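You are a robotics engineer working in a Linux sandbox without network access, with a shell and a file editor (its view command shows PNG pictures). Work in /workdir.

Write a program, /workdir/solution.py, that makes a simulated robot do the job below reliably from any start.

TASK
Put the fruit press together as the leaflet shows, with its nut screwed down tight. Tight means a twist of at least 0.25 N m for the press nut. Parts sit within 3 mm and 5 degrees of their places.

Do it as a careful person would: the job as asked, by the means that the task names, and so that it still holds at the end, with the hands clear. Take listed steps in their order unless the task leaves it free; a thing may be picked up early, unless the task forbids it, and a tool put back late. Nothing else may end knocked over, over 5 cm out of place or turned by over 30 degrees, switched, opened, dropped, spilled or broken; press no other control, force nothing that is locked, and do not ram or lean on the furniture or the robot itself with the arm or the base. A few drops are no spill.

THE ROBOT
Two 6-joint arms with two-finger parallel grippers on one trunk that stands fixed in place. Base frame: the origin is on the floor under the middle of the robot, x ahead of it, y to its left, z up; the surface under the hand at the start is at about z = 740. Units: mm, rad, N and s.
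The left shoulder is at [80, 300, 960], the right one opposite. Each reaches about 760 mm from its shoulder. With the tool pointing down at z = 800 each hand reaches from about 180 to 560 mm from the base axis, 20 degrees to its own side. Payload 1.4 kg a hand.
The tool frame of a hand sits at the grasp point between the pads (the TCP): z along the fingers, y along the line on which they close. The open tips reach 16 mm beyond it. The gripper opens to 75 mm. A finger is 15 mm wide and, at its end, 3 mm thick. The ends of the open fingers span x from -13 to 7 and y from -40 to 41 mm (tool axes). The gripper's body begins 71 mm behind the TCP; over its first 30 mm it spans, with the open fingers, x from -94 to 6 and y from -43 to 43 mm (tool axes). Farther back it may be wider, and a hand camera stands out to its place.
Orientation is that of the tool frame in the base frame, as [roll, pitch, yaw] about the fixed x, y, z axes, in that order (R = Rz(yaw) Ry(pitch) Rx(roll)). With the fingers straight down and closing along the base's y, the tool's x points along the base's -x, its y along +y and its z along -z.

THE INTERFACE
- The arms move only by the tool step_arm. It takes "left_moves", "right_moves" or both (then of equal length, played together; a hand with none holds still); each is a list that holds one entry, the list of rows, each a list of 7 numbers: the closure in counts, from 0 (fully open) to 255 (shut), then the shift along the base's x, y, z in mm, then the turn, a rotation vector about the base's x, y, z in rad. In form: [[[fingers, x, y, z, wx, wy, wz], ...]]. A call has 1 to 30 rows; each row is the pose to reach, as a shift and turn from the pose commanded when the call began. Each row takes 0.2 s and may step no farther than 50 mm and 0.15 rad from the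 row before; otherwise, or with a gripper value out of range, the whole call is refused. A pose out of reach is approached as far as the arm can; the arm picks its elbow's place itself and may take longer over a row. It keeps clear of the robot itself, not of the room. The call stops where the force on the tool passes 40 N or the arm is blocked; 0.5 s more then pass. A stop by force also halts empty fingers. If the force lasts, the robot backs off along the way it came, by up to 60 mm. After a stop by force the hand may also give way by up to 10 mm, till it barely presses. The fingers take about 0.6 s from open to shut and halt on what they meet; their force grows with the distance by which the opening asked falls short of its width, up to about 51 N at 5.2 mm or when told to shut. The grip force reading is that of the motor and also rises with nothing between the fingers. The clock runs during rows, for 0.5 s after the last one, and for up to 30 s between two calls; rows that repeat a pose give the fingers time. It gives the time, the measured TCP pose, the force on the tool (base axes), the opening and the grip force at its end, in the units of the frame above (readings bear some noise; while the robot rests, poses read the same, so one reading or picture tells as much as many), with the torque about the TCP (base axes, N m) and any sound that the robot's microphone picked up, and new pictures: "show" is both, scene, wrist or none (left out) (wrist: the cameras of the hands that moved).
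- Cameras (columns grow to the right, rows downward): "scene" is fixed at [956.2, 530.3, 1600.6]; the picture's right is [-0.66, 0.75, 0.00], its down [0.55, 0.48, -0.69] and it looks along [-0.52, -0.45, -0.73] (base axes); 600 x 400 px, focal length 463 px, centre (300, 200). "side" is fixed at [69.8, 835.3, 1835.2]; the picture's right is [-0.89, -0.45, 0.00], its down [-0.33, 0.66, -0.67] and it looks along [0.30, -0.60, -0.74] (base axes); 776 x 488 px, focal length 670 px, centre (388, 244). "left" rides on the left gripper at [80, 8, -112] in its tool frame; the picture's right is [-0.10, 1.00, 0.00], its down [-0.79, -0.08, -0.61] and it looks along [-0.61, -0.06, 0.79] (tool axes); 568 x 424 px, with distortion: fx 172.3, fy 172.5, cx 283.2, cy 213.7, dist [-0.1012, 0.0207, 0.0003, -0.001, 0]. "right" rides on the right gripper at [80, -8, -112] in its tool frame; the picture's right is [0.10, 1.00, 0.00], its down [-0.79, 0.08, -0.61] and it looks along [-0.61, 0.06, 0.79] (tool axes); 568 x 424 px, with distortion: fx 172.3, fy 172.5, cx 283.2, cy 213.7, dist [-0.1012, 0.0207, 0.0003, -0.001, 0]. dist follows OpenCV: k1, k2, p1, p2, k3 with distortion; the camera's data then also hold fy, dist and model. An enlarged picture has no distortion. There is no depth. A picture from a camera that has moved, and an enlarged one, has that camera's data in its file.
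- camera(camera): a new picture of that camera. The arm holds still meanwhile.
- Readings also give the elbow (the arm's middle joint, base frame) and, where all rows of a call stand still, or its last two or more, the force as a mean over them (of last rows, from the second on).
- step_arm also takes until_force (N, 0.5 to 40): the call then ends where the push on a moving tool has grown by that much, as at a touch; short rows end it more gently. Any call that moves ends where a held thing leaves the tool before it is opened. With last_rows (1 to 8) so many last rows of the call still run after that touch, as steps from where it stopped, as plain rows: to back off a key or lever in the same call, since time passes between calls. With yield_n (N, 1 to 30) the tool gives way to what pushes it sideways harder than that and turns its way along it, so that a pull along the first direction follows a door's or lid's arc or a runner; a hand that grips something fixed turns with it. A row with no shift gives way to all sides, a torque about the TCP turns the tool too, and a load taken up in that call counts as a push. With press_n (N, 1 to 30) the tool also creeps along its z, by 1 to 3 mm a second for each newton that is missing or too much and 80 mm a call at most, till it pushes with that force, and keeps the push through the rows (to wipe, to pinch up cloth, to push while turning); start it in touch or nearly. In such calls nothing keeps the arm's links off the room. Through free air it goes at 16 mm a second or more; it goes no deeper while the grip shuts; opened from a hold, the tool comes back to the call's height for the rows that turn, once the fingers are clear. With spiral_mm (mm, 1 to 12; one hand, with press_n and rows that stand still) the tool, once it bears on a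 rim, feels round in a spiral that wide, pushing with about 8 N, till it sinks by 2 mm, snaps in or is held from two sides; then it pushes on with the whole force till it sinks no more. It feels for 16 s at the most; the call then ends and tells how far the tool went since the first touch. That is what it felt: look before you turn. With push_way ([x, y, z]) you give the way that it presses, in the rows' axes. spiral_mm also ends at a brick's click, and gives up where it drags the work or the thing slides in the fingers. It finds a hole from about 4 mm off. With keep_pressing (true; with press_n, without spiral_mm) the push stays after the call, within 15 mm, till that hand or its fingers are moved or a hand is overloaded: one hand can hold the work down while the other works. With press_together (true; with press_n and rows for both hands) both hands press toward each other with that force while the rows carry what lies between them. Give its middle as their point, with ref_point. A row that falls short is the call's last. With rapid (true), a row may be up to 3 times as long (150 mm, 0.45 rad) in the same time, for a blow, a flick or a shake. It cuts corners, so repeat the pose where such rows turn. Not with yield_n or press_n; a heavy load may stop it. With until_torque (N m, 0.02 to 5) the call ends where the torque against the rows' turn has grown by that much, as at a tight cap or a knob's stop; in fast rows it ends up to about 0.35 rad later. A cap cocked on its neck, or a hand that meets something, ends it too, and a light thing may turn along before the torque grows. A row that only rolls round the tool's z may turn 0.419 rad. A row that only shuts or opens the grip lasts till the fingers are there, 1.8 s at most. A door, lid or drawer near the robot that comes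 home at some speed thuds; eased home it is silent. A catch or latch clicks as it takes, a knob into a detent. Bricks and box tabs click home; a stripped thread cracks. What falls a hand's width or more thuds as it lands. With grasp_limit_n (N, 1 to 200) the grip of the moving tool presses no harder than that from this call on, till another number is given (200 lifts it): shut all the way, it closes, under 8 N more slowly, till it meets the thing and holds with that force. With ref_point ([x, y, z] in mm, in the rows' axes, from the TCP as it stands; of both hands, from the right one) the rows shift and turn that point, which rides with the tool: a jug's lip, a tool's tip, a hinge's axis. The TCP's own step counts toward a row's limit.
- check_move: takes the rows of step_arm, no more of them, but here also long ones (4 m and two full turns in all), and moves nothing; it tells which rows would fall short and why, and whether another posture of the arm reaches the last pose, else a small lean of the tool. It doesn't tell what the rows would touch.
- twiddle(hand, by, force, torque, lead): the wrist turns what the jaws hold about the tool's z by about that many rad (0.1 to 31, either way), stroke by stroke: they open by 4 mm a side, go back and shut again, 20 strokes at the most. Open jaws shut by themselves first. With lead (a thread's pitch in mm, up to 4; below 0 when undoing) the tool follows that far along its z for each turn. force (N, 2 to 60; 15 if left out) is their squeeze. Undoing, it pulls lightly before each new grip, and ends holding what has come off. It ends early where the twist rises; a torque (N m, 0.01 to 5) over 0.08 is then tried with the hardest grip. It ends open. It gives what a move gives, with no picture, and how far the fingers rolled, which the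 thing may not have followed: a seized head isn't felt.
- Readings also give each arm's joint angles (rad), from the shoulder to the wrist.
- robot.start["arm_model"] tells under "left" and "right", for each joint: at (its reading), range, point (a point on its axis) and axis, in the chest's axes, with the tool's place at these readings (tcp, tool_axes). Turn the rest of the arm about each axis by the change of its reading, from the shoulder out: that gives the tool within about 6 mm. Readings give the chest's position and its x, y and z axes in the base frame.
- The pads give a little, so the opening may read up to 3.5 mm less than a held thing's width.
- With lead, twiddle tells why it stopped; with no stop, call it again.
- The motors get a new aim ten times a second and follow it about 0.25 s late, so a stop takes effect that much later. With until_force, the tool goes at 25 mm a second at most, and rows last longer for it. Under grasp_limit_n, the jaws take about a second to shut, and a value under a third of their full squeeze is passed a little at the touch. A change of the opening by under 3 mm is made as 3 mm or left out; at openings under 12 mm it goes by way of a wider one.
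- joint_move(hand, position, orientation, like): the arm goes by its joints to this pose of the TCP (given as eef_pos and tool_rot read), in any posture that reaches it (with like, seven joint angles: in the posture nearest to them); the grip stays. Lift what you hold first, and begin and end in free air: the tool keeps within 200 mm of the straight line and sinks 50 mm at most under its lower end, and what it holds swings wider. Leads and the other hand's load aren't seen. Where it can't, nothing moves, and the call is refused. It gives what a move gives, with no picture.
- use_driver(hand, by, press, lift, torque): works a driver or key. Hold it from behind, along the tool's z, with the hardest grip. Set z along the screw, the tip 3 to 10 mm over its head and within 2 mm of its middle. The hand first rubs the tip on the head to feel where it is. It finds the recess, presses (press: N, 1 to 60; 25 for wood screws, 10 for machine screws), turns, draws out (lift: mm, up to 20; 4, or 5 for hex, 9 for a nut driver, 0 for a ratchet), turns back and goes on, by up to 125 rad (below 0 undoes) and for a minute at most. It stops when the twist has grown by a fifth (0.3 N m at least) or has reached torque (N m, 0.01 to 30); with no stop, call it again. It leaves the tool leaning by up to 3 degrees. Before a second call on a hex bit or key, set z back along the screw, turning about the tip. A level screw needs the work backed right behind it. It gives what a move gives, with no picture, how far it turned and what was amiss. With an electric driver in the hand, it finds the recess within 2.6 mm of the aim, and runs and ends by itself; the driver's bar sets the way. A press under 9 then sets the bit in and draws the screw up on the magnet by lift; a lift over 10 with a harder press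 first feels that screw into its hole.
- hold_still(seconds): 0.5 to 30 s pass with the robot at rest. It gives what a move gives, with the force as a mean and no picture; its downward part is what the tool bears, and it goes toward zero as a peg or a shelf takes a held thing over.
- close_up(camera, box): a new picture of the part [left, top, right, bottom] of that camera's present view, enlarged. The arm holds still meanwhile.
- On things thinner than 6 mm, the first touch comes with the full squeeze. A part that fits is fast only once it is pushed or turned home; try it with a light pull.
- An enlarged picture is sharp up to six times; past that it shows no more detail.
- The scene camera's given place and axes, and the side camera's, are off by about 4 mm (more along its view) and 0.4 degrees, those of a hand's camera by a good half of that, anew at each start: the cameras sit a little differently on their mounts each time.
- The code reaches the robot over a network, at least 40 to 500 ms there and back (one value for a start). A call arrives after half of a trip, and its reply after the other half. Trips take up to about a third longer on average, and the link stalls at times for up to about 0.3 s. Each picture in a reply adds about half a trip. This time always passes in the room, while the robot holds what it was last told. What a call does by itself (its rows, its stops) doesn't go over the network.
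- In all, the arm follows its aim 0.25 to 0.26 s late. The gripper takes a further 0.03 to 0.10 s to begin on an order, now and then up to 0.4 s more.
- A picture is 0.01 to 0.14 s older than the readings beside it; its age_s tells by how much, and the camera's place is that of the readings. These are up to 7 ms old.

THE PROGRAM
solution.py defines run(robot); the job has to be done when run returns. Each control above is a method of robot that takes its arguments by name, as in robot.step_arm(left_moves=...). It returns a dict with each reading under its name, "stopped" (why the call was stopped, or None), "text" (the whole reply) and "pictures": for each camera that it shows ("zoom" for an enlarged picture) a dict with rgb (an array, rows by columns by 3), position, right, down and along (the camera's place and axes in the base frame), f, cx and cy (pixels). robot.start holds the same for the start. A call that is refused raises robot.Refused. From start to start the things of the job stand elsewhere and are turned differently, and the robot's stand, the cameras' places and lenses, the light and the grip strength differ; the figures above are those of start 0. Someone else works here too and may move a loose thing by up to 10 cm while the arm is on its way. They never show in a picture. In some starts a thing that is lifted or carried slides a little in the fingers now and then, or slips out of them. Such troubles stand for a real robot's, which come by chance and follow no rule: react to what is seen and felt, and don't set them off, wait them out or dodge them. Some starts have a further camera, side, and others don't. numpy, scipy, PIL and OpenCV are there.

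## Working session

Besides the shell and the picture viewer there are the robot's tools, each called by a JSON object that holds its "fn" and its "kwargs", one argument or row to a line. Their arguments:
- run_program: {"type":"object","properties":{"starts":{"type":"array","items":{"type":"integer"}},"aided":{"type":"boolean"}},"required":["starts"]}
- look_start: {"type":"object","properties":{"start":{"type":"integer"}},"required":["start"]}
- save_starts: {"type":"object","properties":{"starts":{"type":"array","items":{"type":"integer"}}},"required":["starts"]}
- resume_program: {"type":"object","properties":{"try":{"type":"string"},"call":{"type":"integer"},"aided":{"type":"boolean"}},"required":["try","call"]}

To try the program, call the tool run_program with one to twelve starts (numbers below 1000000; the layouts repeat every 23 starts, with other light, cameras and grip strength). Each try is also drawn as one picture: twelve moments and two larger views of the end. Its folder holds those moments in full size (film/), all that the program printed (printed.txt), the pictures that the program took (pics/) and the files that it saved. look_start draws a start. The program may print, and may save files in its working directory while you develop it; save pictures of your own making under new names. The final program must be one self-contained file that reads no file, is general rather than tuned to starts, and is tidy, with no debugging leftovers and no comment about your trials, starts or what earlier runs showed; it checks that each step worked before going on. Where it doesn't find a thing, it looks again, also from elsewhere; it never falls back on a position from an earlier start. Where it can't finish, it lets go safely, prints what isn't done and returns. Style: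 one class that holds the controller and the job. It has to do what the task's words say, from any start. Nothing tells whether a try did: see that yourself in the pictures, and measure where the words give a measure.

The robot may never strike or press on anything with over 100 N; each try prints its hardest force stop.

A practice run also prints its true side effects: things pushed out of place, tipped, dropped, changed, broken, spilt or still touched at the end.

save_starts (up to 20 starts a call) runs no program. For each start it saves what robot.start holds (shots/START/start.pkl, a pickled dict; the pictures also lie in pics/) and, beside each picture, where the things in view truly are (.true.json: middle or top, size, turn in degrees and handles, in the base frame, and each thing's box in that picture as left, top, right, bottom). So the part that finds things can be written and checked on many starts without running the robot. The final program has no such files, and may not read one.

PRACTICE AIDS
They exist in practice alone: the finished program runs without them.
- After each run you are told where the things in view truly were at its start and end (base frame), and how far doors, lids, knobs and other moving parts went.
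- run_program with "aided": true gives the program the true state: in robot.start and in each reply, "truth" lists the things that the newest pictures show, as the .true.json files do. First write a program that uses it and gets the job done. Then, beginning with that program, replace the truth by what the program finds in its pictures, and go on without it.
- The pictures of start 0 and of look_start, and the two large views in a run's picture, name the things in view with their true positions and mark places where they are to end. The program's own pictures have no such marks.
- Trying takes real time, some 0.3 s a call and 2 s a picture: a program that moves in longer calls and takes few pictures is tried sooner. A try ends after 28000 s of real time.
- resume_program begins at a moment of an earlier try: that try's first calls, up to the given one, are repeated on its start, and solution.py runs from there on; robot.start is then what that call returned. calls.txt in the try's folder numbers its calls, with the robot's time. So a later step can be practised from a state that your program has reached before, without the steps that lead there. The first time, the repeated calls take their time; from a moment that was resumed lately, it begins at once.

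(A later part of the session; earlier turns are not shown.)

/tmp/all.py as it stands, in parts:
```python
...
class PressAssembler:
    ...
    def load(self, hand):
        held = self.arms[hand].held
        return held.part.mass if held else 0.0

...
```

```bash
cd /workdir; cat src/f_job.py
```

```text
    def survey(self):
        """Finds the stands and all loose parts, on either side of the press."""
        area = self.work_area(7)
        local = apply(inv(self.base.pose), area)
        sides = [local[:, 1] >= 0, local[:, 1] < 0]
        if self.working:
            self.park(self.working)
        overviews = [self.look('scene', np.vstack([area[side], area[side] + 100 * UP])) for side in sides]
        wanted = [[loaded(*STANDS[0]), 2], [BLOCK, 2], [PLATE, 2], [loaded(*STANDS[1]), 1], [NUT, 1], [COLLAR, 1], [HOOP, 1]]
        for zone, slant, swing in ((local[:, 0] < 90, 0.3, 0), (local[:, 0] > -50, 0.6, 0), (local[:, 0] < 0, 0.3, 0.6),
                                   (local[:, 0] > -150, 0.5, -0.6)):
            sights = []
            for overview, side in sorted(zip(overviews, sides), key=lambda pair: self.nearest_hand(area[pair[1]]) != self.working):
                view = self.view_from_above(self.nearest_hand(area[side]), area[side & zone], slant, swing)
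                self.learn(view, BASE.shape, self.press_pose, self.shapes(self.base))
                sights.append(([overview, view], area[side]))
            for overview in overviews:
                overview.camera = self.camera_pose('scene', self.errors)
            for entry in wanted:
                part, count = entry
                for T in self.find(part, sights, count) if count else ():
                    entry[1] -= 1
                    for piece, place in getattr(part, 'pieces', [(part, np.eye(4))]):
                        self.add(piece, T @ place)
            if not any(count for _, count in wanted):
                self.bench = np.vstack([apply(thing.pose, thing.part.skin) for thing in self.things])
                return
        raise RuntimeError('not to be found: ' + ', '.join(part.name for part, count in wanted if count))

    def hunt(self, thing):
        """Looks for a thing that isn't seen where it should be: from other sides, and ever farther around."""
        area, middle = self.work_area(5), apply(thing.pose, thing.part.middle)
        distances = np.linalg.norm((area - middle)[:, :2], axis=1)
        for radius, slant, swing in ((130, 0.35, 0), (130, 0.6, 0.7), (220, 0.4, -0.7), (400, 0.4, 0), (1000, 0.5, 0.4)):
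            places = area[distances < radius]
            points = np.vstack([places, apply(thing.pose, thing.part.skin)])
            views = [self.view_from_above(self.nearest_hand(places), points, slant, swing), self.look('scene', points)]
            self.learn(views[0], BASE.shape, self.press_pose, self.shapes(self.base))
            found = fit(views, thing.part.shape, thing.pose, doubt(4, 3, 0.03, 0.08), self.shapes(thing))
            for T in [found.pose] if found.support > SURE else self.find(thing.part, [(views, places)]):
                thing.pose, thing.lost = T, False
                return
        raise RuntimeError(f'the {thing.part.name} is lost')

    # ---- planning

    def rate(self, hand, part, poses, shifts, gap, obstacles):
        """The merit of each grip on a part (0 where it won't do), in the best of its like poses, and that pose. The
        tool has to reach each of the shifts from there, with the fingers that much wider than the part."""
        stops = [shifted(poses[:, None] @ part.grips.tools, shift) for shift in [np.zeros(3), *shifts]]
        spare = np.min([self.room(hand, self.posture_for(hand, T)) for T in stops], 0)
        clear = np.full(spare.shape, -np.inf)
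        for width in np.unique(part.grips.widths):
            chosen, balls = (spare > 0.03) & (part.grips.widths == width), gripper_balls(width + gap)
            for T in stops:
                least = clearance(placed_balls(T[chosen], balls), balls[:, 3], obstacles, 6)
                clear[chosen] = least if T is stops[0] else np.minimum(clear[chosen], least)
                chosen &= clear > -1
        merit = 1.5 + np.minimum(spare / 0.2, 1) + 1.5 * np.clip(clear / 5, -1, 1) - part.grips.costs / 2
        merit = np.where(clear > -0.5, merit, 0)
        return SimpleNamespace(hand=hand, merit=merit.max(0), poses=poses[merit.argmax(0)], shifts=shifts)

    def ways_to_take(self, thing, T):
        return [self.rate(hand, thing.part, likes(T, thing.part.turns), [HOVER * UP], GAP_TO_TAKE, self.obstacles(thing))
                for hand in SIDE]

    def ways_to_leave(self, part, T, approach, but):
        return [self.rate(hand, part, likes(T, part.fits), approach @ T[:3, :3].T, GAP_TO_LEAVE, self.obstacles(but))
                for hand in SIDE]

    def best_plan(self, thing, takes, leaves):
        """The best hand and grip that serve both to take a thing and to leave it. Grips that have failed count less."""
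        grips = thing.part.grips
        merits = np.sqrt([take.merit * leave.merit for take, leave in zip(takes, leaves)])
        for side, hand in enumerate(SIDE):
            merits[side] += 0.1 * (hand == self.working) * (merits[side] > 0)
            for failed in thing.failures:
                merits[side, np.abs(grips.tools[:, :3, 2] @ failed.tool[:3, 2]) > 0.97] *= 0.85 if hand == failed.hand else 1
        side, grip = np.unravel_index(merits.argmax(), merits.shape)
        return SimpleNamespace(thing=thing, hand=takes[side].hand, merit=merits.max(), start=takes[side].poses[grip],
                               end=inv(self.base.pose) @ leaves[side].poses[grip], shifts=leaves[side].shifts, final=False,
                               tool=grips.tools[grip], width=grips.widths[grip])

    def choose(self, part, places):
        """A plan to bring a loose part to the first of the places, such that the other ones find parts too."""
        loose = [thing for thing in self.things if thing.part is part and not thing.placed]
        astray = [thing for thing in loose if self.in_press(thing.pose)]
        takes = [self.ways_to_take(thing, thing.pose) for thing in loose]
        leaves = [self.ways_to_leave(part, self.base.pose @ place, part.approach, (astray or [None])[0]) for place in places]
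        plans = [[self.best_plan(thing, take, leave) for thing, take in zip(loose, takes)] for leave in leaves]
        merits = np.array([[plan.merit for plan in row] for row in plans])
        merits[0] = 2 * merits[0] + [20 * any(thing is other for other in astray) for thing in loose]
        chosen = linear_sum_assignment(merits, maximize=True)[1][0]
        plan = plans[0][chosen]
        plan.final = True
        return plan if plan.merit > GOOD else self.relay(plan, takes[chosen], leaves[0])

    def in_press(self, T):
        return np.linalg.norm((T - self.base.pose)[:2, 3]) < 125 and T[2, 3] > BENCH_Z + 35

    def spots(self, thing):
        """Where a thing may be set down for a while, the nearest first, each with its approach."""
        for stand, part, slots in STANDS:
            if part is thing.part:
                poses = [other.pose @ slot for other in self.things if other.part is stand for slot in slots]
                taken = [other.pose for other in self.things if other.part is part and other is not thing]
                return [(T, part.approach) for T in poses if all(np.linalg.norm((T - S)[:3, 3]) > 20 for S in taken)]
        part, here = thing.part, apply(thing.pose, thing.part.middle)
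        outline = cv2.convexHull(self.bench[:, :2].astype(np.float32))
        places = level(here[:2] + np.mgrid[-280:281:35, -280:281:35].reshape(2, -1).T, BENCH_Z)
        places = [p for p in places[np.argsort(np.linalg.norm(places - here, axis=1))]
                  if cv2.pointPolygonTest(outline, tuple(p[:2]), True) > 25]
        yaws = np.arange(0, 2 * np.pi / part.turns, np.pi / 6)
        poses = np.array([standing(*p, yaw) @ pose(-part.middle * [1, 1, 0]) for p in places for yaw in yaws])
        skins = placed_balls(poses, part.skin) + 25 * UP
        clear = np.minimum(*(clearance(skins - down * UP * (skins[..., 2:] > BENCH_Z + 40), np.zeros(len(part.skin)),
                                       self.obstacles(thing)) for down in (0, 20)))
        return [(T, np.array([25 * UP, 6 * UP])) for T in poses[clear > 12]]

    def relay(self, direct, takes, leaves):
        """A plan that sets a thing down where a hand can take it on to its place, if that beats the direct plan."""
        thing, best, merit = direct.thing, direct, direct.merit + 0.4
        for count, (T, approach) in enumerate(self.spots(thing)):
            first = self.best_plan(thing, takes, self.ways_to_leave(thing.part, T, approach, thing))
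            if first.merit > merit:
                both = min(first.merit, self.best_plan(thing, self.ways_to_take(thing, T), leaves).merit)
                if both > merit:
                    best, merit = first, both
            if merit > min(GOOD + 0.8 - count / 60, max(leave.merit.max() for leave in leaves) - 0.3) and best.merit > 0:
                break
        if best.merit == 0:
            raise RuntimeError(f'no hand can bring the {thing.part.name} to its place')
        return best

    # ---- handling

    def take(self, plan):
        """Grips a thing and lifts it."""
        hand, thing, arm = plan.hand, plan.thing, self.arms[plan.hand]
        thing.pose = plan.start
        self.set_fingers(hand, plan.width + GAP_TO_TAKE)
        self.travel(hand, shifted(thing.pose @ plan.tool, HOVER * UP))
        skin = apply(thing.pose, thing.part.skin)
        view = self.look(hand, np.vstack([skin + shift for shift in 14 * np.vstack([np.eye(3), -np.eye(3)])]))
        found = fit([view], thing.part.shape, thing.pose, doubt(4, 1.5, 0.01, 0.06), self.shapes(thing))
        if found.support < FOUND:
            thing.lost = True
            raise RuntimeError(f'the {thing.part.name} is not where it was')
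        thing.pose = found.pose
        T = thing.pose @ plan.tool
        self.servo(hand, shifted(T, (HOVER - 8) * UP), PAD, 3)
        self.glide(hand, shifted(T, 3 * UP))
        self.servo(hand, T, PAD, 1.5)
        self.move_fingers(hand, 0)
        if not plan.width - 4.5 < arm.opening < plan.width + 3:
            thing.lost = True
            raise RuntimeError(f'the fingers missed the {thing.part.name}')
        # Closing centres the part and squares it to the pads; the rest of the tool's miss stays in the hold.
        miss = offset(inv(T @ pose(PAD)) @ self.tool(hand) @ pose(PAD), np.eye(4)) * [1, 0, 1, 0, 1, 0]
        arm.held, arm.width = thing, arm.opening
        arm.hold = pose(PAD) @ inv(twist(np.eye(4), miss)) @ inv(plan.tool @ pose(PAD))
        skins = apply(thing.pose, thing.part.skin) + np.arange(2, LIFT + 1, 2)[:, None, None] * UP
        headroom = clearance(skins, np.zeros(skins.shape[1]), [(BASE.solid, self.base.pose)])
        tight = headroom < np.minimum(headroom[0] - 1, 1.9)
        self.glide(hand, shifted(self.tool(hand), (max(2 * tight.argmax() - 3, 4) if tight.any() else LIFT) * UP), 8)

    def examine_hold(self, hand):
        """Measures how the held thing lies in the fingers. A slide is believed only where it fits clearly better."""
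        arm = self.arms[hand]
        thing = arm.held
        points = apply(thing.pose, thing.part.skin)
        views = self.look_at_press(hand, points) if self.in_press(thing.pose) else [self.look(hand, points)]
        T = self.tool(hand)
        lever = np.eye(6)
        lever[:3, 3:] = np.cross(arm.hold[:3, 3] - PAD, np.eye(3))
        best, expected = FOUND - 0.05, thing.pose
        for slide, swing in ((1.5, 0.022), (3.5, 0.06), (8, 0.2)):
            spread = np.kron(np.eye(2), T[:3, :3]) @ lever * [slide, 0.7, slide, 0.015, swing, 0.02]
            found = fit(views, thing.part.shape, expected, spread @ spread.T, self.shapes(thing))
            if found.support > best + 0.05:
                best, arm.hold, thing.pose = found.support, inv(T) @ found.pose, found.pose

    def height_over(self, hand, target):
        return self.arms[hand].held.pose[2, 3] - target[2, 3]

    def jiggle(self, hand, T, radius, force):
        """Presses down and feels round in a spiral, out to that radius and back."""
        turns = np.arange(0, 3 + radius / 2, 1 / 7)[1:]
        radii = radius * np.minimum(turns / (turns[-1] - 0.5), 2 * (turns[-1] - turns))
        circle = about(2, 2 * np.pi * turns)[..., 0] * radii[:, None]
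        self.follow(hand, self.posture_for(hand, shifted(T, circle)), push=-force * UP, free=False)

    def lower(self, hand, target, height):
        """Lowers the held thing from that height into its guides. Tells whether it went home."""
        T = target @ inv(self.arms[hand].hold)
        for stage in [height - 11, -3] if height > 15 else [-3]:
            self.glide(hand, shifted(T, stage * UP), 5, free=False)
            searches = [(3, 3), (7, 3), (11, 4), (5, 8)]
            while self.height_over(hand, target) > max(stage, 0) + 3:
                if not searches:
                    return False
                self.jiggle(hand, shifted(T, (self.height_over(hand, target) - 2) * UP), *searches.pop(0))
        return True

    def leave(self, hand):
        """Eases the arm, opens the fingers and draws them up."""
        arm = self.arms[hand]
        arm.held = None
        self.follow(hand, [self.posture(hand)], free=False)
        self.move_fingers(hand, max(arm.opening + GAP_TO_LEAVE + 2, 13))
        self.glide(hand, shifted(self.tool(hand), LIFT * UP))

    def put(self, plan):
        """Brings the held thing to the plan's end and leaves it there."""
        hand, arm, drop = plan.hand, self.arms[plan.hand], plan.thing.part.drop * plan.final

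        def tool_at(shift):
            return shifted(self.base.pose @ plan.end, shift) @ inv(arm.hold)

        self.travel(hand, tool_at(plan.shifts[0]))
        for _ in range(3):
            self.examine_hold(hand)
            self.servo(hand, tool_at(plan.shifts[-1] + 4 * UP), arm.hold[:3, 3], 2.5)
            self.servo(hand, tool_at(plan.shifts[-1]), arm.hold[:3, 3], 1.0)
            if self.lower(hand, shifted(self.base.pose @ plan.end, drop * UP), plan.shifts[-1][2] - drop):
                self.leave(hand)
                plan.thing.pose = shifted(plan.thing.pose, -drop * UP)
                return
            self.glide(hand, tool_at(plan.shifts[-1] + 6 * UP))
        raise RuntimeError(f'the {plan.thing.part.name} does not go into its place')

    def sits(self, plan):
        """Looks whether the thing just left sits in its place."""
        thing, part = plan.thing, plan.thing.part
        views = self.look_at_press(plan.hand, apply(thing.pose, part.skin))
        found = fit(views, part.shape, thing.pose, doubt(2, 3, 0.03, 0.04), self.shapes(thing))
        thing.pose, thing.lost = found.pose, found.support < FOUND
        miss = offset(found.pose @ pose(part.middle), self.base.pose @ plan.end @ pose(part.middle))
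        turn = miss[3:] if part.fits < 10 else miss[3:5]
        return not thing.lost and np.linalg.norm(miss[:3]) < 2.6 and np.linalg.norm(turn) < np.radians(4)

    def recover(self, plan):
        """Frees the hand after a plan has failed; what it still holds goes back to where it was taken from."""
        hand, arm = plan.hand, self.arms[plan.hand]
        self.find_aim(hand)
        if not arm.held:
            self.move_fingers(hand, arm.opening + GAP_TO_LEAVE + 2)
        self.glide(hand, shifted(self.tool(hand), (10 if arm.held else LIFT) * UP), free=False)
        if arm.held:
            plan.end, plan.shifts, plan.final = inv(self.base.pose) @ plan.start, np.outer([36, 24], UP), False
            self.put(plan)

    # ---- screwing the nut down

    def crank_poses(self, hand, nut, lean, angles, rise=0.0):
        """The tool with its fingertips at the nut's bar, by those angles round from the side that faces away from it."""
        centre = np.r_[self.base.pose[:2, 3], nut.pose[2, 3] + BAR_HEIGHT - 8 + rise]
        bearing = bearing_of(hand, centre)
        R = tool_turn(bearing + 0.35 * (np.minimum(angles, np.pi) - np.pi / 2), lean)
        return pose(centre + CRANK_RADIUS * about(2, bearing + angles)[..., 0] - R @ TIP, R)

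    def crank_angle(self, hand):
        centre = self.base.pose[:3, 3]
        way = apply(self.tool(hand), TIP) - centre
        return (np.arctan2(way[1], way[0]) - bearing_of(hand, centre) + 0.8) % (2 * np.pi) - 0.8

    def choose_crank(self, nut):
        """The hand and the lean that serve best to push the bar round."""
        balls, obstacles = gripper_balls(0), self.obstacles(nut) + [(drum(17, 0, 41), nut.pose)]

        def merit(option):
            tools = np.vstack([self.crank_poses(option[0], nut, option[1], np.linspace(0.35, 4.5, 15), rise) for rise in (-4, 30)])
            spare = self.room(option[0], self.posture_for(option[0], tools)).min()
            clear = clearance(placed_balls(tools, balls), balls[:, 3], obstacles).min()
            return min(spare / 0.2, 1) + min(clear / 5, 1) - 0.5 * option[1]

        return max(product(SIDE, np.arange(0.6, 1.25, 0.05)), key=merit)

    def strain(self, hand, nut, lean):
        """Leans the fingertips on the bar harder and harder. Tells whether it stands the full twist."""
        for share in (0.5, 0.8, 1, 1):
            angle = self.crank_angle(hand)
            way = about(2, bearing_of(hand, self.base.pose[:3, 3]) + angle - np.pi / 2)[:, 0]
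            self.follow(hand, self.posture_for(hand, self.crank_poses(hand, nut, lean, np.full(2, angle))),
                        push=share * TWIST / CRANK_RADIUS * way, free=False)
            if angle - self.crank_angle(hand) > 0.3:
                return False
        return angle - self.crank_angle(hand) < 0.06 and -self.arms[hand].force @ way * CRANK_RADIUS > TWIST / 2

    def crank(self, hand, nut, lean):
        """Pushes the bar on by about half a turn. Tells whether the nut has become tight."""
        def sweep(angles, rise=0.0):
            return self.posture_for(hand, self.crank_poses(hand, nut, lean, angles, rise))

        angle = (yaw_of(nut.pose) - bearing_of(hand, nut.pose[:3, 3]) - 0.8) % np.pi + 1.4
        self.travel(hand, self.crank_poses(hand, nut, lean, angle, 32))
        self.glide(hand, self.crank_poses(hand, nut, lean, angle))
        step = 0.7 if nut.pose[2, 3] < BENCH_Z + NUT_SEAT + 3 else 2.0
        tight = False
        while angle > 0.4 and not tight:
            start, angle = angle, max(angle - step, 0.35)
            self.follow(hand, sweep(np.linspace(start, angle, int((start - angle) / 0.25) + 2)[1:]), free=False)
            if self.crank_angle(hand) > angle + 0.3:
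                tight = self.strain(hand, nut, lean)
                angle = self.crank_angle(hand)
        angle = self.crank_angle(hand) + 0.15
        self.follow(hand, [sweep(angle)] * 2 + [sweep(angle, rise) for rise in (11, 22, 32)], free=False)
        return tight

    def look_at_nut(self, hand, nut):
        """Measures the height of the nut on the spindle and the turn of its bar."""
        centre = np.r_[self.base.pose[:2, 3], nut.pose[2, 3]]
        views = self.look_at_press(hand, centre + drum(62, -5, 45).corners[0])
        others = self.shapes(nut)
        seen = [[(view, thinned(visible_edges(view, NUT.shape, T, others), 150)) for view in views]
                for T in likes(pose(centre), 48)[:24]]
        turn = np.argmax([sum(agreement(view, e, e.uv[None], 4)[0] for view, e in both if len(e.uv)) for both in seen])
        found = fit(views, NUT.shape, standing(*centre, turn * np.pi / 24), doubt(1, 2, 0.02, 0.1), others)
        nut.pose = found.pose
        if found.support < FOUND or np.linalg.norm(nut.pose[:2, 3] - centre[:2]) > 4 or tilt_of(nut.pose) > 0.12:
            nut.lost, nut.placed = found.support < FOUND, False
            raise RuntimeError('the nut is not on the spindle')

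    def tighten(self, nut):
        """Cranks the nut down till it has twice stood the full twist."""
        hand, lean = self.choose_crank(nut)
        self.travel(hand, self.crank_poses(hand, nut, lean, np.pi / 2, 45))
        self.move_fingers(hand, 0)
        self.look_at_nut(hand, nut)
        proofs = 0
        for _ in range(24):
            proofs = proofs + 1 if self.crank(hand, nut, lean) else 0
            self.look_at_nut(hand, nut)
            if proofs >= 2 and nut.pose[2, 3] < BENCH_Z + NUT_SEAT + 3:
                return
        raise RuntimeError('the nut does not come tight')

    # ---- the job

    def prepare(self):
        for hand in SIDE:
            self.find_aim(hand)
            self.follow(hand, np.linspace(self.posture(hand), self.posture(hand) - [0, 0.25, 0, 0, 0, 0], 5)[1:])
            self.park(hand)
        self.find_base()
        for hand in SIDE:
            self.calibrate(hand)
            self.learn_fingers(hand)
        self.survey()

    def do_step(self, number):
        """Brings a part to its place in that step of the leaflet, and sees that it sits there."""
        part = STEPS[number][0]
        places = [place for other, place in STEPS[number:] if other is part]
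        for _ in range(8):
            for thing in self.things:
                if thing.lost:
                    self.hunt(thing)
            plan = self.choose(part, places)
            try:
                self.take(plan)
                self.put(plan)
                if not plan.final:
                    continue
                if self.sits(plan):
                    plan.thing.placed = True
                    return plan.thing
                print(f'the {part.name} does not sit right; trying again')
            except RuntimeError as trouble:
                print(f'{trouble}; trying again')
                self.recover(plan)
            plan.thing.failures.append(plan)
        raise RuntimeError(f'the {part.name} does not stay in its place')

    def assemble(self):
        self.prepare()
        for number in range(len(STEPS)):
            last = self.do_step(number)
        self.tighten(last)
        self.park(self.working)


def run(robot):
    PressAssembler(robot).assemble()
```

```bash
cd /workdir; cat dev/wrap.py dev/build.sh dev/res.sh dev/lg.sh dev/off.py dev/sub.py
```

```text
# ======================================================================== dev wrapper
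import pickle, time, traceback, os, sys
np.set_printoptions(precision=2, suppress=True, linewidth=200)
_D = SimpleNamespace(log=None, t0=time.time(), clock=0, n=0, depth=0, job=None, truth=[], quiet=0, rec=None, last=None)
_NAMES = {id(v.shape): k for k, v in list(globals().items()) if hasattr(v, 'shape') and hasattr(v, 'skin')}


def say(*a):
    print('%6.1f %5.0f ' % (_D.clock, time.time() - _D.t0) + ' ' * _D.depth, *a, file=_D.log, flush=True)


def _p(T):
    return '[%.1f %.1f %.1f y%.1f t%.1f]' % (*T[:3, 3], np.degrees(yaw_of(T)), np.degrees(tilt_of(T)))


def _x(x):
    return '[%.1f %.1f %.1f | %.1f %.1f %.1f]' % (*x[:3], *np.degrees(x[3:]))


def _s(a):
    if isinstance(a, np.ndarray) and a.shape == (4, 4): return _p(a)
    if isinstance(a, np.ndarray): return str(a.ravel()) if a.size < 7 else '<%s>' % (a.shape,)
    if hasattr(a, 'merit') and hasattr(a, 'tool'): return '{%s %s merit %.2f w%d lean %.0f pad %s %s -> %s%s}' % (a.thing.part.name, a.hand, a.merit, a.width, np.degrees(np.arccos(-a.tool[2, 2])), apply(a.tool, PAD).round(), _p(a.start), _p(a.end), '' if a.final else ' RELAY')
    if hasattr(a, 'part'): return a.part.name + _p(a.pose)
    if hasattr(a, 'skin'): return a.name
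    if hasattr(a, 'rgb'): return 'v%d' % a.number
    if isinstance(a, (list, tuple)): return '(' + ' '.join(map(_s, a[:6])) + ')'
    if isinstance(a, (float, np.floating)): return '%.2f' % a
    if isinstance(a, (str, int, bool, np.bool_, type(None))): return str(a)
    if isinstance(a, SimpleNamespace) and not hasattr(a, 'planes'): return '{' + ' '.join(k + '=' + _s(v) for k, v in vars(a).items()) + '}'
    return '.'


class _Robot:
    def __init__(s, robot): s.robot, s.start, s.Refused, s.calls = robot, robot.start, robot.Refused, 0

    def __getattr__(s, name):
        def call(**kw):
            r = getattr(s.robot, name)(**kw); s.calls += 1
            _D.clock = r.get('clock', _D.clock); _D.last = r
            if r.get('truth'): _D.truth = r['truth']
            extra = [l for l in r['text'].split('\n') if not l.startswith(('left_', 'right_', 'clock', 'chest', 'truth', 'left joints', 'right joints'))]
            if name != 'close_up' and (r.get('stopped') or any(extra)): say('ROBOT', name, r.get('stopped'), extra)
            return r
        return call


def _draw(view, shape, T, others, text):
    im = (255 * (view.rgb / 255) ** 0.7).astype(np.uint8)
    E = visible_edges(view, shape, T, others)
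    if len(E.uv):
        for uv, w, g in zip(E.uv, E.way, nearest_peaks(*edge_peaks(view, E, 4), np.zeros(len(E.uv)), 1.2)[1]):
            t = w[::-1] * [1, -1]
            cv2.line(im, tuple(np.rint((uv - t) * 16).astype(int)), tuple(np.rint((uv + t) * 16).astype(int)), (0, 255, 255) if g > .4 else (255, 0, 255), 1, cv2.LINE_AA, 4)
    cv2.putText(im, text, (3, 30), 0, .5, (255, 255, 0))
    return im[..., ::-1]


_TRUTH = {'STAVE': 'oak stave', 'PLATE': 'half plate', 'BLOCK': 'press block', 'HOOP': 'steel hoop', 'COLLAR': 'thrust collar'}


def _truth(name, T):
    near = [t for t in _D.truth if t['name'] == _TRUTH.get(name)]
    if not near: return ''
    c = apply(T, {'STAVE': [0, 0, 50], 'PLATE': [29.5, 0, 21], 'BLOCK': [0, 0, 33], 'HOOP': [0, 0, 11.5], 'COLLAR': [0, 0, 8]}[name])
    t = min(near, key=lambda t: np.linalg.norm(c - t['centre']))
    return 'TRUE-EST %s yaw %s tilt %s' % (np.array(t['centre']) - c, t['yaw'], t['tilt'])


_fit = fit


def fit(views, shape, prior, cov, others, **kw):
    f = _fit(views, shape, prior, cov, others, **kw)
    if not _D.quiet:
        name = _NAMES.get(id(shape), 'shape')
        say('fit', name, _s(views), 'sup %.2f n %d' % (f.support, f.count), _x(offset(f.pose, prior)), _p(f.pose), _truth(name, f.pose))
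        for v in views: cv2.imwrite('fits/%03d_%s.jpg' % (v.number, name), _draw(v, shape, f.pose, others, '%s %.2f' % (name, f.support)))
        pickle.dump(('fit', name, [(v.number, v.camera) for v in views], prior, cov, [(_NAMES.get(id(s)), T) for s, T in others], f.pose, f.support), _D.rec); _D.rec.flush()
    return f


def _wrap(name, quiet=False, result=True):
    if not hasattr(PressAssembler, name): return
    inner = getattr(PressAssembler, name)

    def outer(self, *a, **kw):
        say(name, *map(_s, a), *(k + '=' + _s(v) for k, v in kw.items())); _D.depth += 1; _D.quiet += quiet
        try: r = inner(self, *a, **kw)
        except RuntimeError as e:
            if not hasattr(e, 'said'): say('TROUBLE', e); e.said = True
            raise
        finally: _D.depth -= 1; _D.quiet -= quiet
        if r is not None and result: say(' ->', _s(r))
        return r
    setattr(PressAssembler, name, outer)


_look, _follow = PressAssembler.look, PressAssembler.follow


def _dev_look(self, camera, points):
    v = _look(self, camera, points); _D.n += 1; v.number = _D.n
    pic = dict(_D.last['pictures']['zoom']); pic['rgb'] = cv2.imencode('.png', pic['rgb'])[1]
    pickle.dump(('view', v.number, camera, pic, v.camera, {h: (a.opening, self.tool(h)) for h, a in self.arms.items()}), _D.rec); _D.rec.flush()
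    return v


def _dev_follow(self, hand, postures, *a, **kw):
    q0 = self.posture(hand)
    try: return _follow(self, hand, postures, *a, **kw)
    finally:
        arm = self.arms[hand]; T = self.tool_for(hand, postures[-1]); pt = arm.hold[:3, 3] if arm.held else PAD
        say('.', 'call', self.robot.calls, hand[0], len(postures), 'miss', apply(self.tool(hand), pt) - apply(T, pt), 'F', arm.force, 'open %.1f' % arm.opening)
        pickle.dump(('move', hand, q0, np.array(postures), self.posture(hand), inverse(hand, arm.aim), arm.joints, arm.force, _D.last[hand + '_moment'], self.load(hand), kw), _D.rec)


PressAssembler.look, PressAssembler.follow = _dev_look, _dev_follow
for _n in 'park calibrate learn_fingers survey travel do_step choose relay take put examine_hold lower jiggle leave sits hunt recover tighten strain crank choose_crank'.split(): _wrap(_n)
_wrap('find', quiet=True); _wrap('find_base', quiet=True)


def _state(job):
    return dict(errors=job.errors, cov=job.cov, mounts=job.mounts, working=job.working, bias={h: a.bias for h, a in job.arms.items()},
                aim={h: a.aim for h, a in job.arms.items()}, closure={h: a.closure for h, a in job.arms.items()}, calls=job.robot.calls, bench=job.bench,
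                things=[(_NAMES[id(t.part.shape)], t.pose, t.placed) for t in job.things],
                held={h: ([t is a.held for t in job.things].index(True), a.hold, a.width) for h, a in job.arms.items() if a.held})


def _restore(job, st):
    job.errors, job.cov, job.mounts, job.working = st['errors'], st['cov'], st['mounts'], st['working']
    job.things = [SimpleNamespace(part=globals()[n], pose=T, placed=p, lost=False, failures=[]) for n, T, p in st['things']]; job.base = job.things[0]
    for h, a in job.arms.items(): a.bias, a.aim, a.closure, a.astray = st['bias'][h], st['aim'][h], st['closure'][h], False
    if job.cov[33, 33] > 1e-3:
        for h in SIDE:
            r = np.arange(69)[ARM[h]][REST]; job.errors[r] = 0; job.cov[r] = 0; job.cov[:, r] = 0; job.cov[r, r] = ARM_SPREAD[REST] ** 2
    job.robot.calls = st['calls']; job.bench = st['bench']
    for h, (i, hold, width) in st.get('held', {}).items(): job.arms[h].held, job.arms[h].hold, job.arms[h].width = job.things[i], hold, width


def mark(job, name):
    pickle.dump(_state(job), open('states/%s.pkl' % name, 'wb')); say('=== MARK', name, 'after call', job.robot.calls)


if hasattr(PressAssembler, 'do_step'):
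    _do_step = PressAssembler.do_step

    def _dev_step(self, number):
        pickle.dump(_state(self), open('states/%02d.pkl' % number, 'wb')); say('=== STEP', number, 'after call', self.robot.calls)
        return _do_step(self, number)
    PressAssembler.do_step = _dev_step


def _main(job):
    job.assemble()


def run(robot):
    _D.log = open('log.txt', 'w'); _D.rec = open('rec.pkl', 'wb'); _D.t0 = time.time()
    for d in ('fits', 'states'): os.makedirs(d, exist_ok=True)
    if 'scene' not in robot.start['pictures'] or 'left' not in robot.start['pictures']:
        robot.start['pictures'].update(pickle.load(open(_FROM + '/states/pictures.pkl', 'rb')))
    pickle.dump({k: v for k, v in robot.start['pictures'].items() if k != 'zoom'}, open('states/pictures.pkl', 'wb'))
    _D.job = job = PressAssembler(_Robot(robot)); _D.last = robot.start
    try: _main(job)
    except Exception: say(traceback.format_exc()); print(traceback.format_exc()[-300:])
    pickle.dump(_state(job), open('states/end.pkl', 'wb')); say('END cpu %.0f' % time.process_time())
#!/bin/bash
# build.sh [final | extra files...]
cd /workdir
if [ "$1" = final ]; then cat src/*.py > solution.py; else cat src/*.py dev/wrap.py "$@" > solution.py; fi
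python -c "
import ast;ast.parse(open('solution.py').read())" && wc -l solution.py
#!/bin/bash
# res.sh RUN STEP LAST [extra]: build a solution that resumes RUN at STEP and goes on till LAST; prints the call to resume at
cat > /tmp/res.py <<X


_FROM = '/workdir/runs/$1'


def _main(job):
    _restore(job, pickle.load(open('/workdir/runs/$1/states/' + '$2'.zfill(2) + '.pkl', 'rb')))
    for number in range(${FROM:-$2}, $3 + 1): job.do_step(number) if number < 18 else (job.tighten([t for t in job.things if t.part is NUT][0]), job.park(job.working))
    _after(job)


def _after(job): pass
X
/workdir/dev/build.sh /tmp/res.py $4
python -c "
import pickle;print('call',pickle.load(open('/workdir/runs/$1/states/'+'$2'.zfill(2)+'.pkl','rb'))['calls'])"
#!/bin/bash
# lg.sh RUN STEP [STEP2]: compact log of steps
f=/workdir/runs/$1/log.txt
sed -n "/=== STEP $2 /,/=== STEP $((${3:-$2}+1)) /p" $f | grep -v "^ \[\|fit BASE\|do_step\| take {\| put {\| sits {\|choose" | cut -c14-${W:-190}
import os
os.environ['OMP_NUM_THREADS']=os.environ['OPENBLAS_NUM_THREADS']='1'
import pickle, time, sys, json, glob
from PIL import Image
open('/tmp/all.py','w').write(''.join(open(f).read() for f in sorted(glob.glob('/workdir/src/*.py'))))
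for _f in ('/tmp/all.py','/workdir/dev/tools.py'): exec(compile(open(_f).read(),_f,'exec'))
cv2.setNumThreads(1)
np.set_printoptions(precision=2,suppress=True,linewidth=190,legacy='1.25')
def records(run):
    with open(f'/workdir/runs/{run}/rec.pkl','rb') as f:
        while True:
            try: yield pickle.load(f)
            except Exception: return
def views_of(run,want=None):
    V={}
    for r in records(run):
        if r[0]=='view' and (want is None or r[1] in want):
            _,n,name,pic,cam,arms=r; pic['rgb']=cv2.imdecode(pic['rgb'],1); v=new_view(pic); v.name=name; v.camera=cam; v.number=n; v.arms=arms; v.raw=pic['rgb']
            for h,(o,T) in arms.items():
                v.screens.append((gripper_shape(round(o)),T))
                if h!=name: v.screens.append((arm_shape(h,inverse(h,T)),np.eye(4)))
            V[n]=v
    return V
def job_of(run,state='end',cls=None):
    st=pickle.load(open(f'/workdir/runs/{run}/states/{state}.pkl','rb'))
    class R: start=pickle.load(open('/workdir/shots/0/start.pkl','rb'))
    job=(cls or PressAssembler)(R)
    job.errors, job.cov, job.mounts = st['errors'], st['cov'], st['mounts']
    job.things=[SimpleNamespace(part=globals()[n],pose=T,placed=p,lost=False,failures=[]) for n,T,p in st['things']]; job.base=job.things[0]
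    job.bench=np.vstack([apply(t.pose,t.part.skin) for t in job.things])
    return job
def P(T): return '[%.1f %.1f %.1f y%.1f t%.1f]' % (*T[:3, 3], np.degrees(yaw_of(T)), np.degrees(tilt_of(T)))
def X(x): return '[%.1f %.1f %.1f | %.1f %.1f %.1f]' % (*x[:3], *np.degrees(x[3:]))
def sub(f,a,b):
    f='/workdir/'+f; s=open(f).read(); assert s.count(a)==1,(f,a,s.count(a)); open(f,'w').write(s.replace(a,b))
def cut(f,a,b,new):
    "replace from the start of a up to (not including) b"
    f='/workdir/'+f; s=open(f).read(); assert s.count(a)==1,(f,a,s.count(a)); i=s.index(a); j=s.index(b,i+1) if b else len(s); open(f,'w').write(s[:i]+new+s[j:])
```

```bash
cd /workdir; for s in 2 3 5 6 8 13; do echo "== $s"; grep -n "TROUBLE\|ROBOT\|=== STEP\|END\|-> False" runs/019_start$s/log.txt | cut -c1-150 | awk '/STEP/{printf "%s ", $0; next}{print ""; print}' | sed 's/[0-9]*: *[0-9.]* *[0-9]* *=== STEP \([0-9]*\) after call \([0-9]*\)/S\1@\2/g' ; done
```

```text
== 2
S0@46 S1@64 S2@89 S3@135 S4@159 S5@179 S6@204 S7@229 S8@254 S9@287 
541: 595.9   720    -> False

569: 621.1   752    TROUBLE the right hand does not get to its aim

593: 637.7   778     TROUBLE the right hand does not get to its aim

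643: 637.7   778  END cpu 61
== 3
S0@31 
97: 169.8   225     -> False
S1@75 S2@95 S3@122 
245: 328.6   430    -> False
S4@162 S5@185 S6@207 S7@230 S8@252 S9@278 S10@301 
566: 670.5   844     -> False

590: 723.6   922     -> False

614: 777.4   989     -> False

616: 778.7   990    TROUBLE the stave does not go into its place

638: 799.8  1014     TROUBLE the left hand does not get to its aim

685: 799.8  1014  END cpu 60
== 5
S0@31 
65:  88.8   134     ROBOT step_arm None ["left hand out of reach, approached as far as the arm can: row 26 (row 26: the arm would meet the robot's bod

74:  96.2   142    ROBOT step_arm None ["left hand out of reach, approached as far as the arm can: row 2 (row 2: the arm would meet the robot's body; 

76:  97.4   143    ROBOT step_arm None ["left hand out of reach, approached as far as the arm can: row 3 (row 3: the arm would meet the robot's body; 

83: 103.4   148    TROUBLE the left hand does not get to its aim

98: 123.5   166    TROUBLE the left hand does not get to its aim

113: 136.4   178    TROUBLE the left hand does not get to its aim

128: 149.5   191    TROUBLE the left hand does not get to its aim

143: 169.3   208    TROUBLE the left hand does not get to its aim

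158: 181.8   219    TROUBLE the left hand does not get to its aim

173: 201.7   235    TROUBLE the left hand does not get to its aim

188: 215.1   249    TROUBLE the left hand does not get to its aim

191: 217.7   252   TROUBLE the strainer does not stay in its place

210: 217.7   252  END cpu 35
== 6
S0@31 S1@54 S2@76 S3@103 S4@127 S5@150 
280: 281.8   360     ROBOT step_arm stopped in row 22 (right hand): the held thing left the tool; the commanded pose is now the measured one ['heard: 

282: 281.8   360     TROUBLE the stave slipped out of the fingers

316: 304.1   390    TROUBLE the stave is lost

341: 304.1   390  END cpu 49
== 8
S0@31 S1@53 S2@74 S3@98 S4@120 S5@140 
300: 310.5   430    -> False

329: 329.4   454    TROUBLE the right hand does not get to its aim

387: 368.6   505    -> False

430: 426.4   578    -> False
S6@283 S7@308 S8@334 S9@357 S10@378 S11@398 S12@418 S13@447 S14@471 
836: 746.2  1002    -> False
S15@517 
893: 806.5  1058     ROBOT step_arm stopped in row 3 (left hand): the held thing left the tool; the commanded pose is now the measured one ['stopped i

895: 806.5  1058     TROUBLE the hoop slipped out of the fingers
S16@561 S17@580 
1037: 915.6  1197    -> False

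1048: 927.4  1212    -> False

1059: 939.3  1225    -> False

1070: 951.1  1239    -> False

1081: 963.0  1252    -> False

1092: 975.0  1264    -> False

1103: 986.8  1275    -> False

1114: 998.5  1289    -> False

1125:1010.5  1303    -> False

1136:1022.3  1316    -> False

1151:1036.5  1332    -> False

1166:1050.8  1348    -> False

1207:1085.6  1390  END cpu 98
== 13
S0@31 S1@51 S2@72 S3@96 S4@115 S5@134 S6@157 S7@177 S8@202 S9@226 S10@252 S11@271 S12@289 S13@311 S14@336 S15@361 
696: 604.4   813    -> False

731: 664.0   888     -> False

754: 712.8   967     -> False

768: 721.7   983    TROUBLE the left hand does not get to its aim

773: 725.8   989      ROBOT step_arm None ['heard: thud, thud']

787: 736.2  1004     TROUBLE the left hand does not get to its aim

837: 736.2  1004  END cpu 73
```

```bash
cd /workdir; W=200 dev/lg.sh 019_start5 0 | head -70; grep -n "survey" -A60 runs/019_start5/log.txt | grep -i "find\|->" | cut -c1-250 | head -30
```

```text
 === STEP 0 after call 31
   -> {strainer left merit 3.83 w3 lean 15 pad [ 0.  0. 32.] [199.5 423.0 748.0 y37.8 t0.0] -> [-115.4 0.0 46.1 y0.0 t0.0]}
   travel left [196.9 426.3 828.6 y127.8 t165.0]
    ROBOT step_arm None ["left hand out of reach, approached as far as the arm can: row 26 (row 26: the arm would meet the robot's body; short by 9.0 mm and 0.017 rad)"]
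    . call 32 l 27 miss [13.45  5.64 12.83] F [1.3 0.3 0.1] open 17.4
   fit STRAINER (v15) sup 0.53 n 69 [1.0 -2.9 0.9 | 0.1 -0.3 1.6] [200.5 420.1 748.9 y39.4 t0.3] 
   . call 34 l 3 miss [10.28  4.7   7.71] F [ 0.6 -0.1  0.8] open 17.4
   . call 35 l 2 miss [11.99  6.31 11.07] F [ 1.   0.6 -0.3] open 17.4
   . call 36 l 2 miss [9.17 4.54 6.35] F [-0.6  0.   0.7] open 17.4
   . call 37 l 2 miss [9.05 5.   7.96] F [1.5 0.5 0.8] open 17.4
   . call 38 l 2 miss [5.14 1.96 3.02] F [ 0.9 -0.2  1.3] open 17.4
   . call 39 l 1 miss [5.41 3.62 4.72] F [ 0.7  0.3 -0.5] open 17.4
   ROBOT step_arm None ["left hand out of reach, approached as far as the arm can: row 2 (row 2: the arm would meet the robot's body; short by 4.0 mm and 0.0 rad)"]
   . call 40 l 4 miss [ 5.03  4.12 23.02] F [0.6 1.1 1.1] open 17.4
   ROBOT step_arm None ["left hand out of reach, approached as far as the arm can: row 3 (row 3: the arm would meet the robot's body; short by 5.0 mm and 0.0 rad)"]
   . call 41 l 3 miss [ 3.37  2.82 25.54] F [0.3 0.  1.3] open 17.4
   . call 42 l 3 miss [ 3.85  3.39 25.58] F [-0.6 -0.4  0.6] open 17.4
   . call 43 l 3 miss [ 4.64  3.99 26.29] F [ 0.7 -0.5  1.4] open 17.4
   . call 44 l 3 miss [ 4.14  2.99 25.78] F [-0.5 -0.1  0.4] open 17.4
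   . call 45 l 3 miss [ 3.55  3.18 25.61] F [ 0.8 -1.2  1.8] open 17.4
   . call 46 l 3 miss [ 3.13  1.22 26.69] F [-0.6 -0.8  1.1] open 17.4
   TROUBLE the left hand does not get to its aim
  recover {strainer left merit 3.83 w3 lean 15 pad [ 0.  0. 32.] [199.5 423.0 748.0 y37.8 t0.0] -> [-115.4 0.0 46.1 y0.0 t0.0]}
   . call 48 l 4 miss [ 7.66  5.4  24.54] F [-0.3  0.6 -1.2] open 27.4
   -> {strainer left merit 3.83 w3 lean 15 pad [ 0.  0. 32.] [200.5 420.1 748.9 y39.4 t0.3] -> [-115.4 0.0 46.1 y180.0 t0.0]}
   travel left [203.0 416.7 829.5 y-50.5 t165.1]
    . call 50 l 23 miss [ 4.55  2.23 26.23] F [ 3.   1.7 -0.8] open 17.4
   fit STRAINER (v16) sup 0.54 n 62 [-1.6 2.2 0.6 | 0.3 -0.2 -0.1] [198.9 422.3 749.5 y39.3 t0.6] 
   . call 52 l 4 miss [ 6.75  2.5  29.51] F [ 1.2  0.3 -0.4] open 17.4
   . call 53 l 4 miss [ 5.78  1.86 30.61] F [1.1 1.  0.1] open 17.4
   . call 54 l 4 miss [ 3.58  1.7  28.66] F [0.1 0.2 1.6] open 17.4
   . call 55 l 3 miss [ 5.55  3.78 29.88] F [ 1.6 -0.4  0.1] open 17.4
   . call 56 l 4 miss [ 3.74  2.31 28.33] F [0.8 0.7 0.8] open 17.4
   . call 57 l 3 miss [ 5.28  4.37 31.46] F [1.  1.7 0.1] open 17.4
   TROUBLE the left hand does not get to its aim
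  recover {strainer left merit 3.83 w3 lean 15 pad [ 0.  0. 32.] [200.5 420.1 748.9 y39.4 t0.3] -> [-115.4 0.0 46.1 y180.0 t0.0]}
   . call 59 l 4 miss [ 7.02  6.18 26.81] F [ 0.5 -0.6 -0.7] open 27.4
   -> {strainer left merit 3.80 w3 lean 30 pad [ 0.  0. 34.] [198.9 422.3 749.5 y-140.7 t0.6] -> [-115.4 0.0 46.1 y0.0 t0.0]}
   travel left [202.5 417.2 830.1 y-50.3 t150.0]
    . call 60 l 8 miss [ 0.6   6.15 27.37] F [0.6 1.3 0.4] open 17.4
   fit STRAINER (v17) sup 0.58 n 61 [-1.3 -0.4 0.5 | 0.2 0.0 -0.0] [197.6 421.9 750.0 y-140.7 t0.8] 
   . call 62 l 4 miss [ 2.68  6.83 30.13] F [-0.1 -0.2  1.2] open 17.4
   . call 63 l 4 miss [ 2.35  5.92 29.05] F [0.1 0.5 0.9] open 17.4
   . call 64 l 3 miss [ 1.86  4.54 29.17] F [1.7 0.5 1.3] open 17.4
   . call 65 l 3 miss [ 3.96  4.13 30.46] F [-0.1  0.1  0.8] open 17.4
   . call 66 l 4 miss [ 3.83  3.76 28.69] F [-0.8  0.6 -0.1] open 17.4
   . call 67 l 3 miss [ 5.51  4.7  29.  ] F [1.8 0.2 0.3] open 17.4
   TROUBLE the left hand does not get to its aim
  recover {strainer left merit 3.80 w3 lean 30 pad [ 0.  0. 34.] [198.9 422.3 749.5 y-140.7 t0.6] -> [-115.4 0.0 46.1 y0.0 t0.0]}
   . call 69 l 4 miss [ 9.5   5.91 27.08] F [ 0.  -0.2 -0.7] open 27.4
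   -> {strainer left merit 3.80 w3 lean 30 pad [ 0.  0. 34.] [197.6 421.9 750.0 y39.3 t0.8] -> [-115.4 0.0 46.1 y180.0 t0.0]}
   travel left [201.2 416.7 830.6 y-50.3 t149.8]
    . call 70 l 7 miss [ 6.43  4.59 30.48] F [0.3 0.2 1.1] open 17.4
   fit STRAINER (v18) sup 0.55 n 69 [0.3 0.1 0.3 | 0.1 0.1 -0.2] [197.8 422.0 750.4 y39.1 t0.8] 
   . call 72 l 4 miss [ 4.7   2.94 28.39] F [ 0.3  1.3 -1.1] open 17.4
   . call 73 l 3 miss [ 7.68  3.44 30.19] F [2.1 1.4 0.4] open 17.4
   . call 74 l 4 miss [ 4.83  4.51 30.05] F [ 0.4 -0.7  1.7] open 17.4
   . call 75 l 4 miss [ 5.84  3.47 29.44] F [0.2 0.1 0.4] open 17.4
   . call 76 l 4 miss [ 5.44  2.49 28.46] F [-0.2  0.3 -0.2] open 17.4
   . call 77 l 3 miss [ 5.96  3.86 28.83] F [ 2.4 -0.3 -0.3] open 17.4
   TROUBLE the left hand does not get to its aim
  recover {strainer left merit 3.80 w3 lean 30 pad [ 0.  0. 34.] [197.6 421.9 750.0 y39.3 t0.8] -> [-115.4 0.0 46.1 y180.0 t0.0]}
   . call 79 l 4 miss [ 9.53  5.44 28.38] F [ 0.  -0.4 -1.5] open 27.4
   -> {strainer left merit 3.78 w3 lean 0 pad [ 0.  0. 30.] [197.8 422.0 750.4 y39.1 t0.8] -> [-115.4 0.0 46.1 y0.0 t0.0]}
   travel left [196.3 423.1 829.9 y129.1 t179.2]
    . call 81 l 23 miss [ 9.89  5.81 30.18] F [1.6 0.1 0.2] open 17.4
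   fit STRAINER (v19) sup 0.46 n 77 [1.8 -0.2 -0.0 | 0.3 -0.3 0.3] [199.6 421.8 750.3 y39.3 t1.1] 
   . call 83 l 4 miss [ 6.88  4.28 27.72] F [ 0.4 -0.8  0.1] open 17.4
   . call 84 l 3 miss [ 6.18  3.54 26.12] F [-0.2  0.9  0.7] open 17.4
   . call 85 l 3 miss [ 5.43  3.24 25.88] F [0.9 0.  0.8] open 17.4
45-  63.0    84   find stave (((v11 v13) <(5175, 3)>) ((v12 v14) <(5175, 3)>)) 2
46-  63.0    91    -> ([600.5 196.1 740.0 y137.8 t0.0] [258.1 540.8 740.0 y131.4 t0.0])
47-  63.0    91   find block (((v11 v13) <(5175, 3)>) ((v12 v14) <(5175, 3)>)) 2
48-  63.0    92    -> ([698.6 258.0 740.0 y106.5 t0.0] [576.6 384.1 740.0 y138.7 t0.0])
49-  63.0    92   find half plate (((v11 v13) <(5175, 3)>) ((v12 v14) <(5175, 3)>)) 2
50-  63.0    96    -> ([616.7 15.0 740.0 y48.4 t0.0] [432.9 161.4 740.0 y74.5 t0.0])
51-  63.0    96   find strainer (((v11 v13) <(5175, 3)>) ((v12 v14) <(5175, 3)>)) 1
52-  63.0    99    -> ([199.5 423.0 740.0 y37.8 t0.0])
53-  63.0    99   find nut (((v11 v13) <(5175, 3)>) ((v12 v14) <(5175, 3)>)) 1
54-  63.0   112    -> ([113.2 565.7 740.0 y149.1 t0.0])
55-  63.0   112   find collar (((v11 v13) <(5175, 3)>) ((v12 v14) <(5175, 3)>)) 1
56-  63.0   113    -> ([288.6 318.7 740.0 y-0.0 t0.0])
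57-  63.0   113   find hoop (((v11 v13) <(5175, 3)>) ((v12 v14) <(5175, 3)>)) 1
58-  63.0   116    -> ([376.9 684.1 740.0 y-5.1 t0.0])
62-  63.0   116    -> {strainer left merit 3.83 w3 lean 15 pad [ 0.  0. 32.] [199.5 423.0 748.0 y37.8 t0.0] -> [-115.4 0.0 46.1 y0.0 t0.0]}
63-  63.0   116   take {strainer left merit 3.83 w3 lean 15 pad [ 0.  0. 32.] [199.5 423.0 748.0 y37.8 t0.0] -> [-115.4 0.0 46.1 y0.0 t0.0]}
84- 103.4   148   recover {strainer left merit 3.83 w3 lean 15 pad [ 0.  0. 32.] [199.5 423.0 748.0 y37.8 t0.0] -> [-115.4 0.0 46.1 y0.0 t0.0]}
87- 106.0   150    -> {strainer left merit 3.83 w3 lean 15 pad [ 0.  0. 32.] [200.5 420.1 748.9 y39.4 t0.3] -> [-115.4 0.0 46.1 y180.0 t0.0]}
88- 106.0   150   take {strainer left merit 3.83 w3 lean 15 pad [ 0.  0. 32.] [200.5 420.1 748.9 y39.4 t0.3] -> [-115.4 0.0 46.1 y180.0 t0.0]}
```

```bash
cd /workdir; ls runs/019_start5 runs/019_start5/film; grep -h "ROBOT" runs/019_start*/log.txt | cut -c1-400; python - <<'E'
import pickle
s=pickle.load(open('shots/5/start.pkl','rb'))
for k,v in s.items():
    if k not in('pictures','text','arm_model','truth'): print(k,v)
print(s['arm_model']['left'])
E
```

```text
runs/019_start5:
calls.txt
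film
film.png
fits
log.txt
pics
printed.txt
rec.pkl
solution.py
states

runs/019_start5/film:
00_0s.png
01_16s.png
02_35s.png
03_48s.png
04_63s.png
05_100s.png
06_113s.png
07_134s.png
08_150s.png
09_168s.png
10_202s.png
11_218s.png
 725.8   989      ROBOT step_arm None ['heard: thud, thud']
  88.8   134     ROBOT step_arm None ["left hand out of reach, approached as far as the arm can: row 26 (row 26: the arm would meet the robot's body; short by 9.0 mm and 0.017 rad)"]
  96.2   142    ROBOT step_arm None ["left hand out of reach, approached as far as the arm can: row 2 (row 2: the arm would meet the robot's body; short by 4.0 mm and 0.0 rad)"]
  97.4   143    ROBOT step_arm None ["left hand out of reach, approached as far as the arm can: row 3 (row 3: the arm would meet the robot's body; short by 5.0 mm and 0.0 rad)"]
 281.8   360     ROBOT step_arm stopped in row 22 (right hand): the held thing left the tool; the commanded pose is now the measured one ['heard: thud', 'stopped in row 22 (right hand): the held thing left the tool; the commanded pose is now the measured one']
 806.5  1058     ROBOT step_arm stopped in row 3 (left hand): the held thing left the tool; the commanded pose is now the measured one ['stopped in row 3 (left hand): the held thing left the tool; the commanded pose is now the measured one']
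stopped None
clock 0.0
left_eef_pos [186.2, 623.7, 878.1]
left_tool_rot [-3.129, -0.017, -3.14]
left_ft_force [0.0, -0.2, 0.1]
left_moment [-0.03, 0.03, -0.03]
left_opening 75.0
left_grasp_force 0.0
left_joint angles [-1.082, 0.438, 0.0, 1.703, 1.019, 1.581, -1.08]
left_elbow [122.2, 415.9, 1199.0]
right_eef_pos [397.6, -299.9, 884.1]
right_tool_rot [3.134, 0.002, -3.14]
right_ft_force [0.0, -0.2, -0.1]
right_moment [0.02, -0.03, -0.03]
right_opening 75.0
right_grasp_force 0.2
right_joint angles [-0.003, 0.468, 0.0, 1.628, 1.044, 1.564, -0.005]
right_elbow [199.0, -300.0, 1196.1]
chest position [-0.1, 0.2, 960.1]
chest axes [[1.0, 0.0, 0.0], [0.0, 1.0, 0.0], [0.0, 0.0, 1.0]]
{'at': [-1.08228, 0.43755, 0.0, 1.70327, 1.01945, 1.58057, -1.07984], 'range': [[-2.58309, 3.01942], [-1.53589, 2.05949], [0.0, 0.0], [0.03491, 3.05433], [-1.53589, 1.53589], [0.03491, 3.10669], [-2.05949, 2.05949]], 'point': [[60.0, 300.0, -40.9], [69.4, 317.6, 0.0], [69.4, 317.6, 0.0], [121.9, 416.4, 239.1], [233.9, 627.2, 157.4], [251.7, 660.8, 82.7], [232.6, 625.5, 48.1]], 'axis': [[0.0, 0.0, -1.0], [-0.8831, 0.4693, 0.0], [0.0, 0.0, 0.0], [-0.8831, 0.4693, 0.0], [-0.8831, 0.4693, 0.0], [0.4692, 0.8829, -0.0187], [0.0174, 0.012, 0.9998]], 'slides': [False, False, False, False, False, False, False], 'tcp': [186.3, 623.9, -82.1], 'tool_axes': [[-0.9998, -0.0022, 0.0174], [-0.0025, 0.9999, -0.0119], [-0.0174, -0.012, -0.9998]]}
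```

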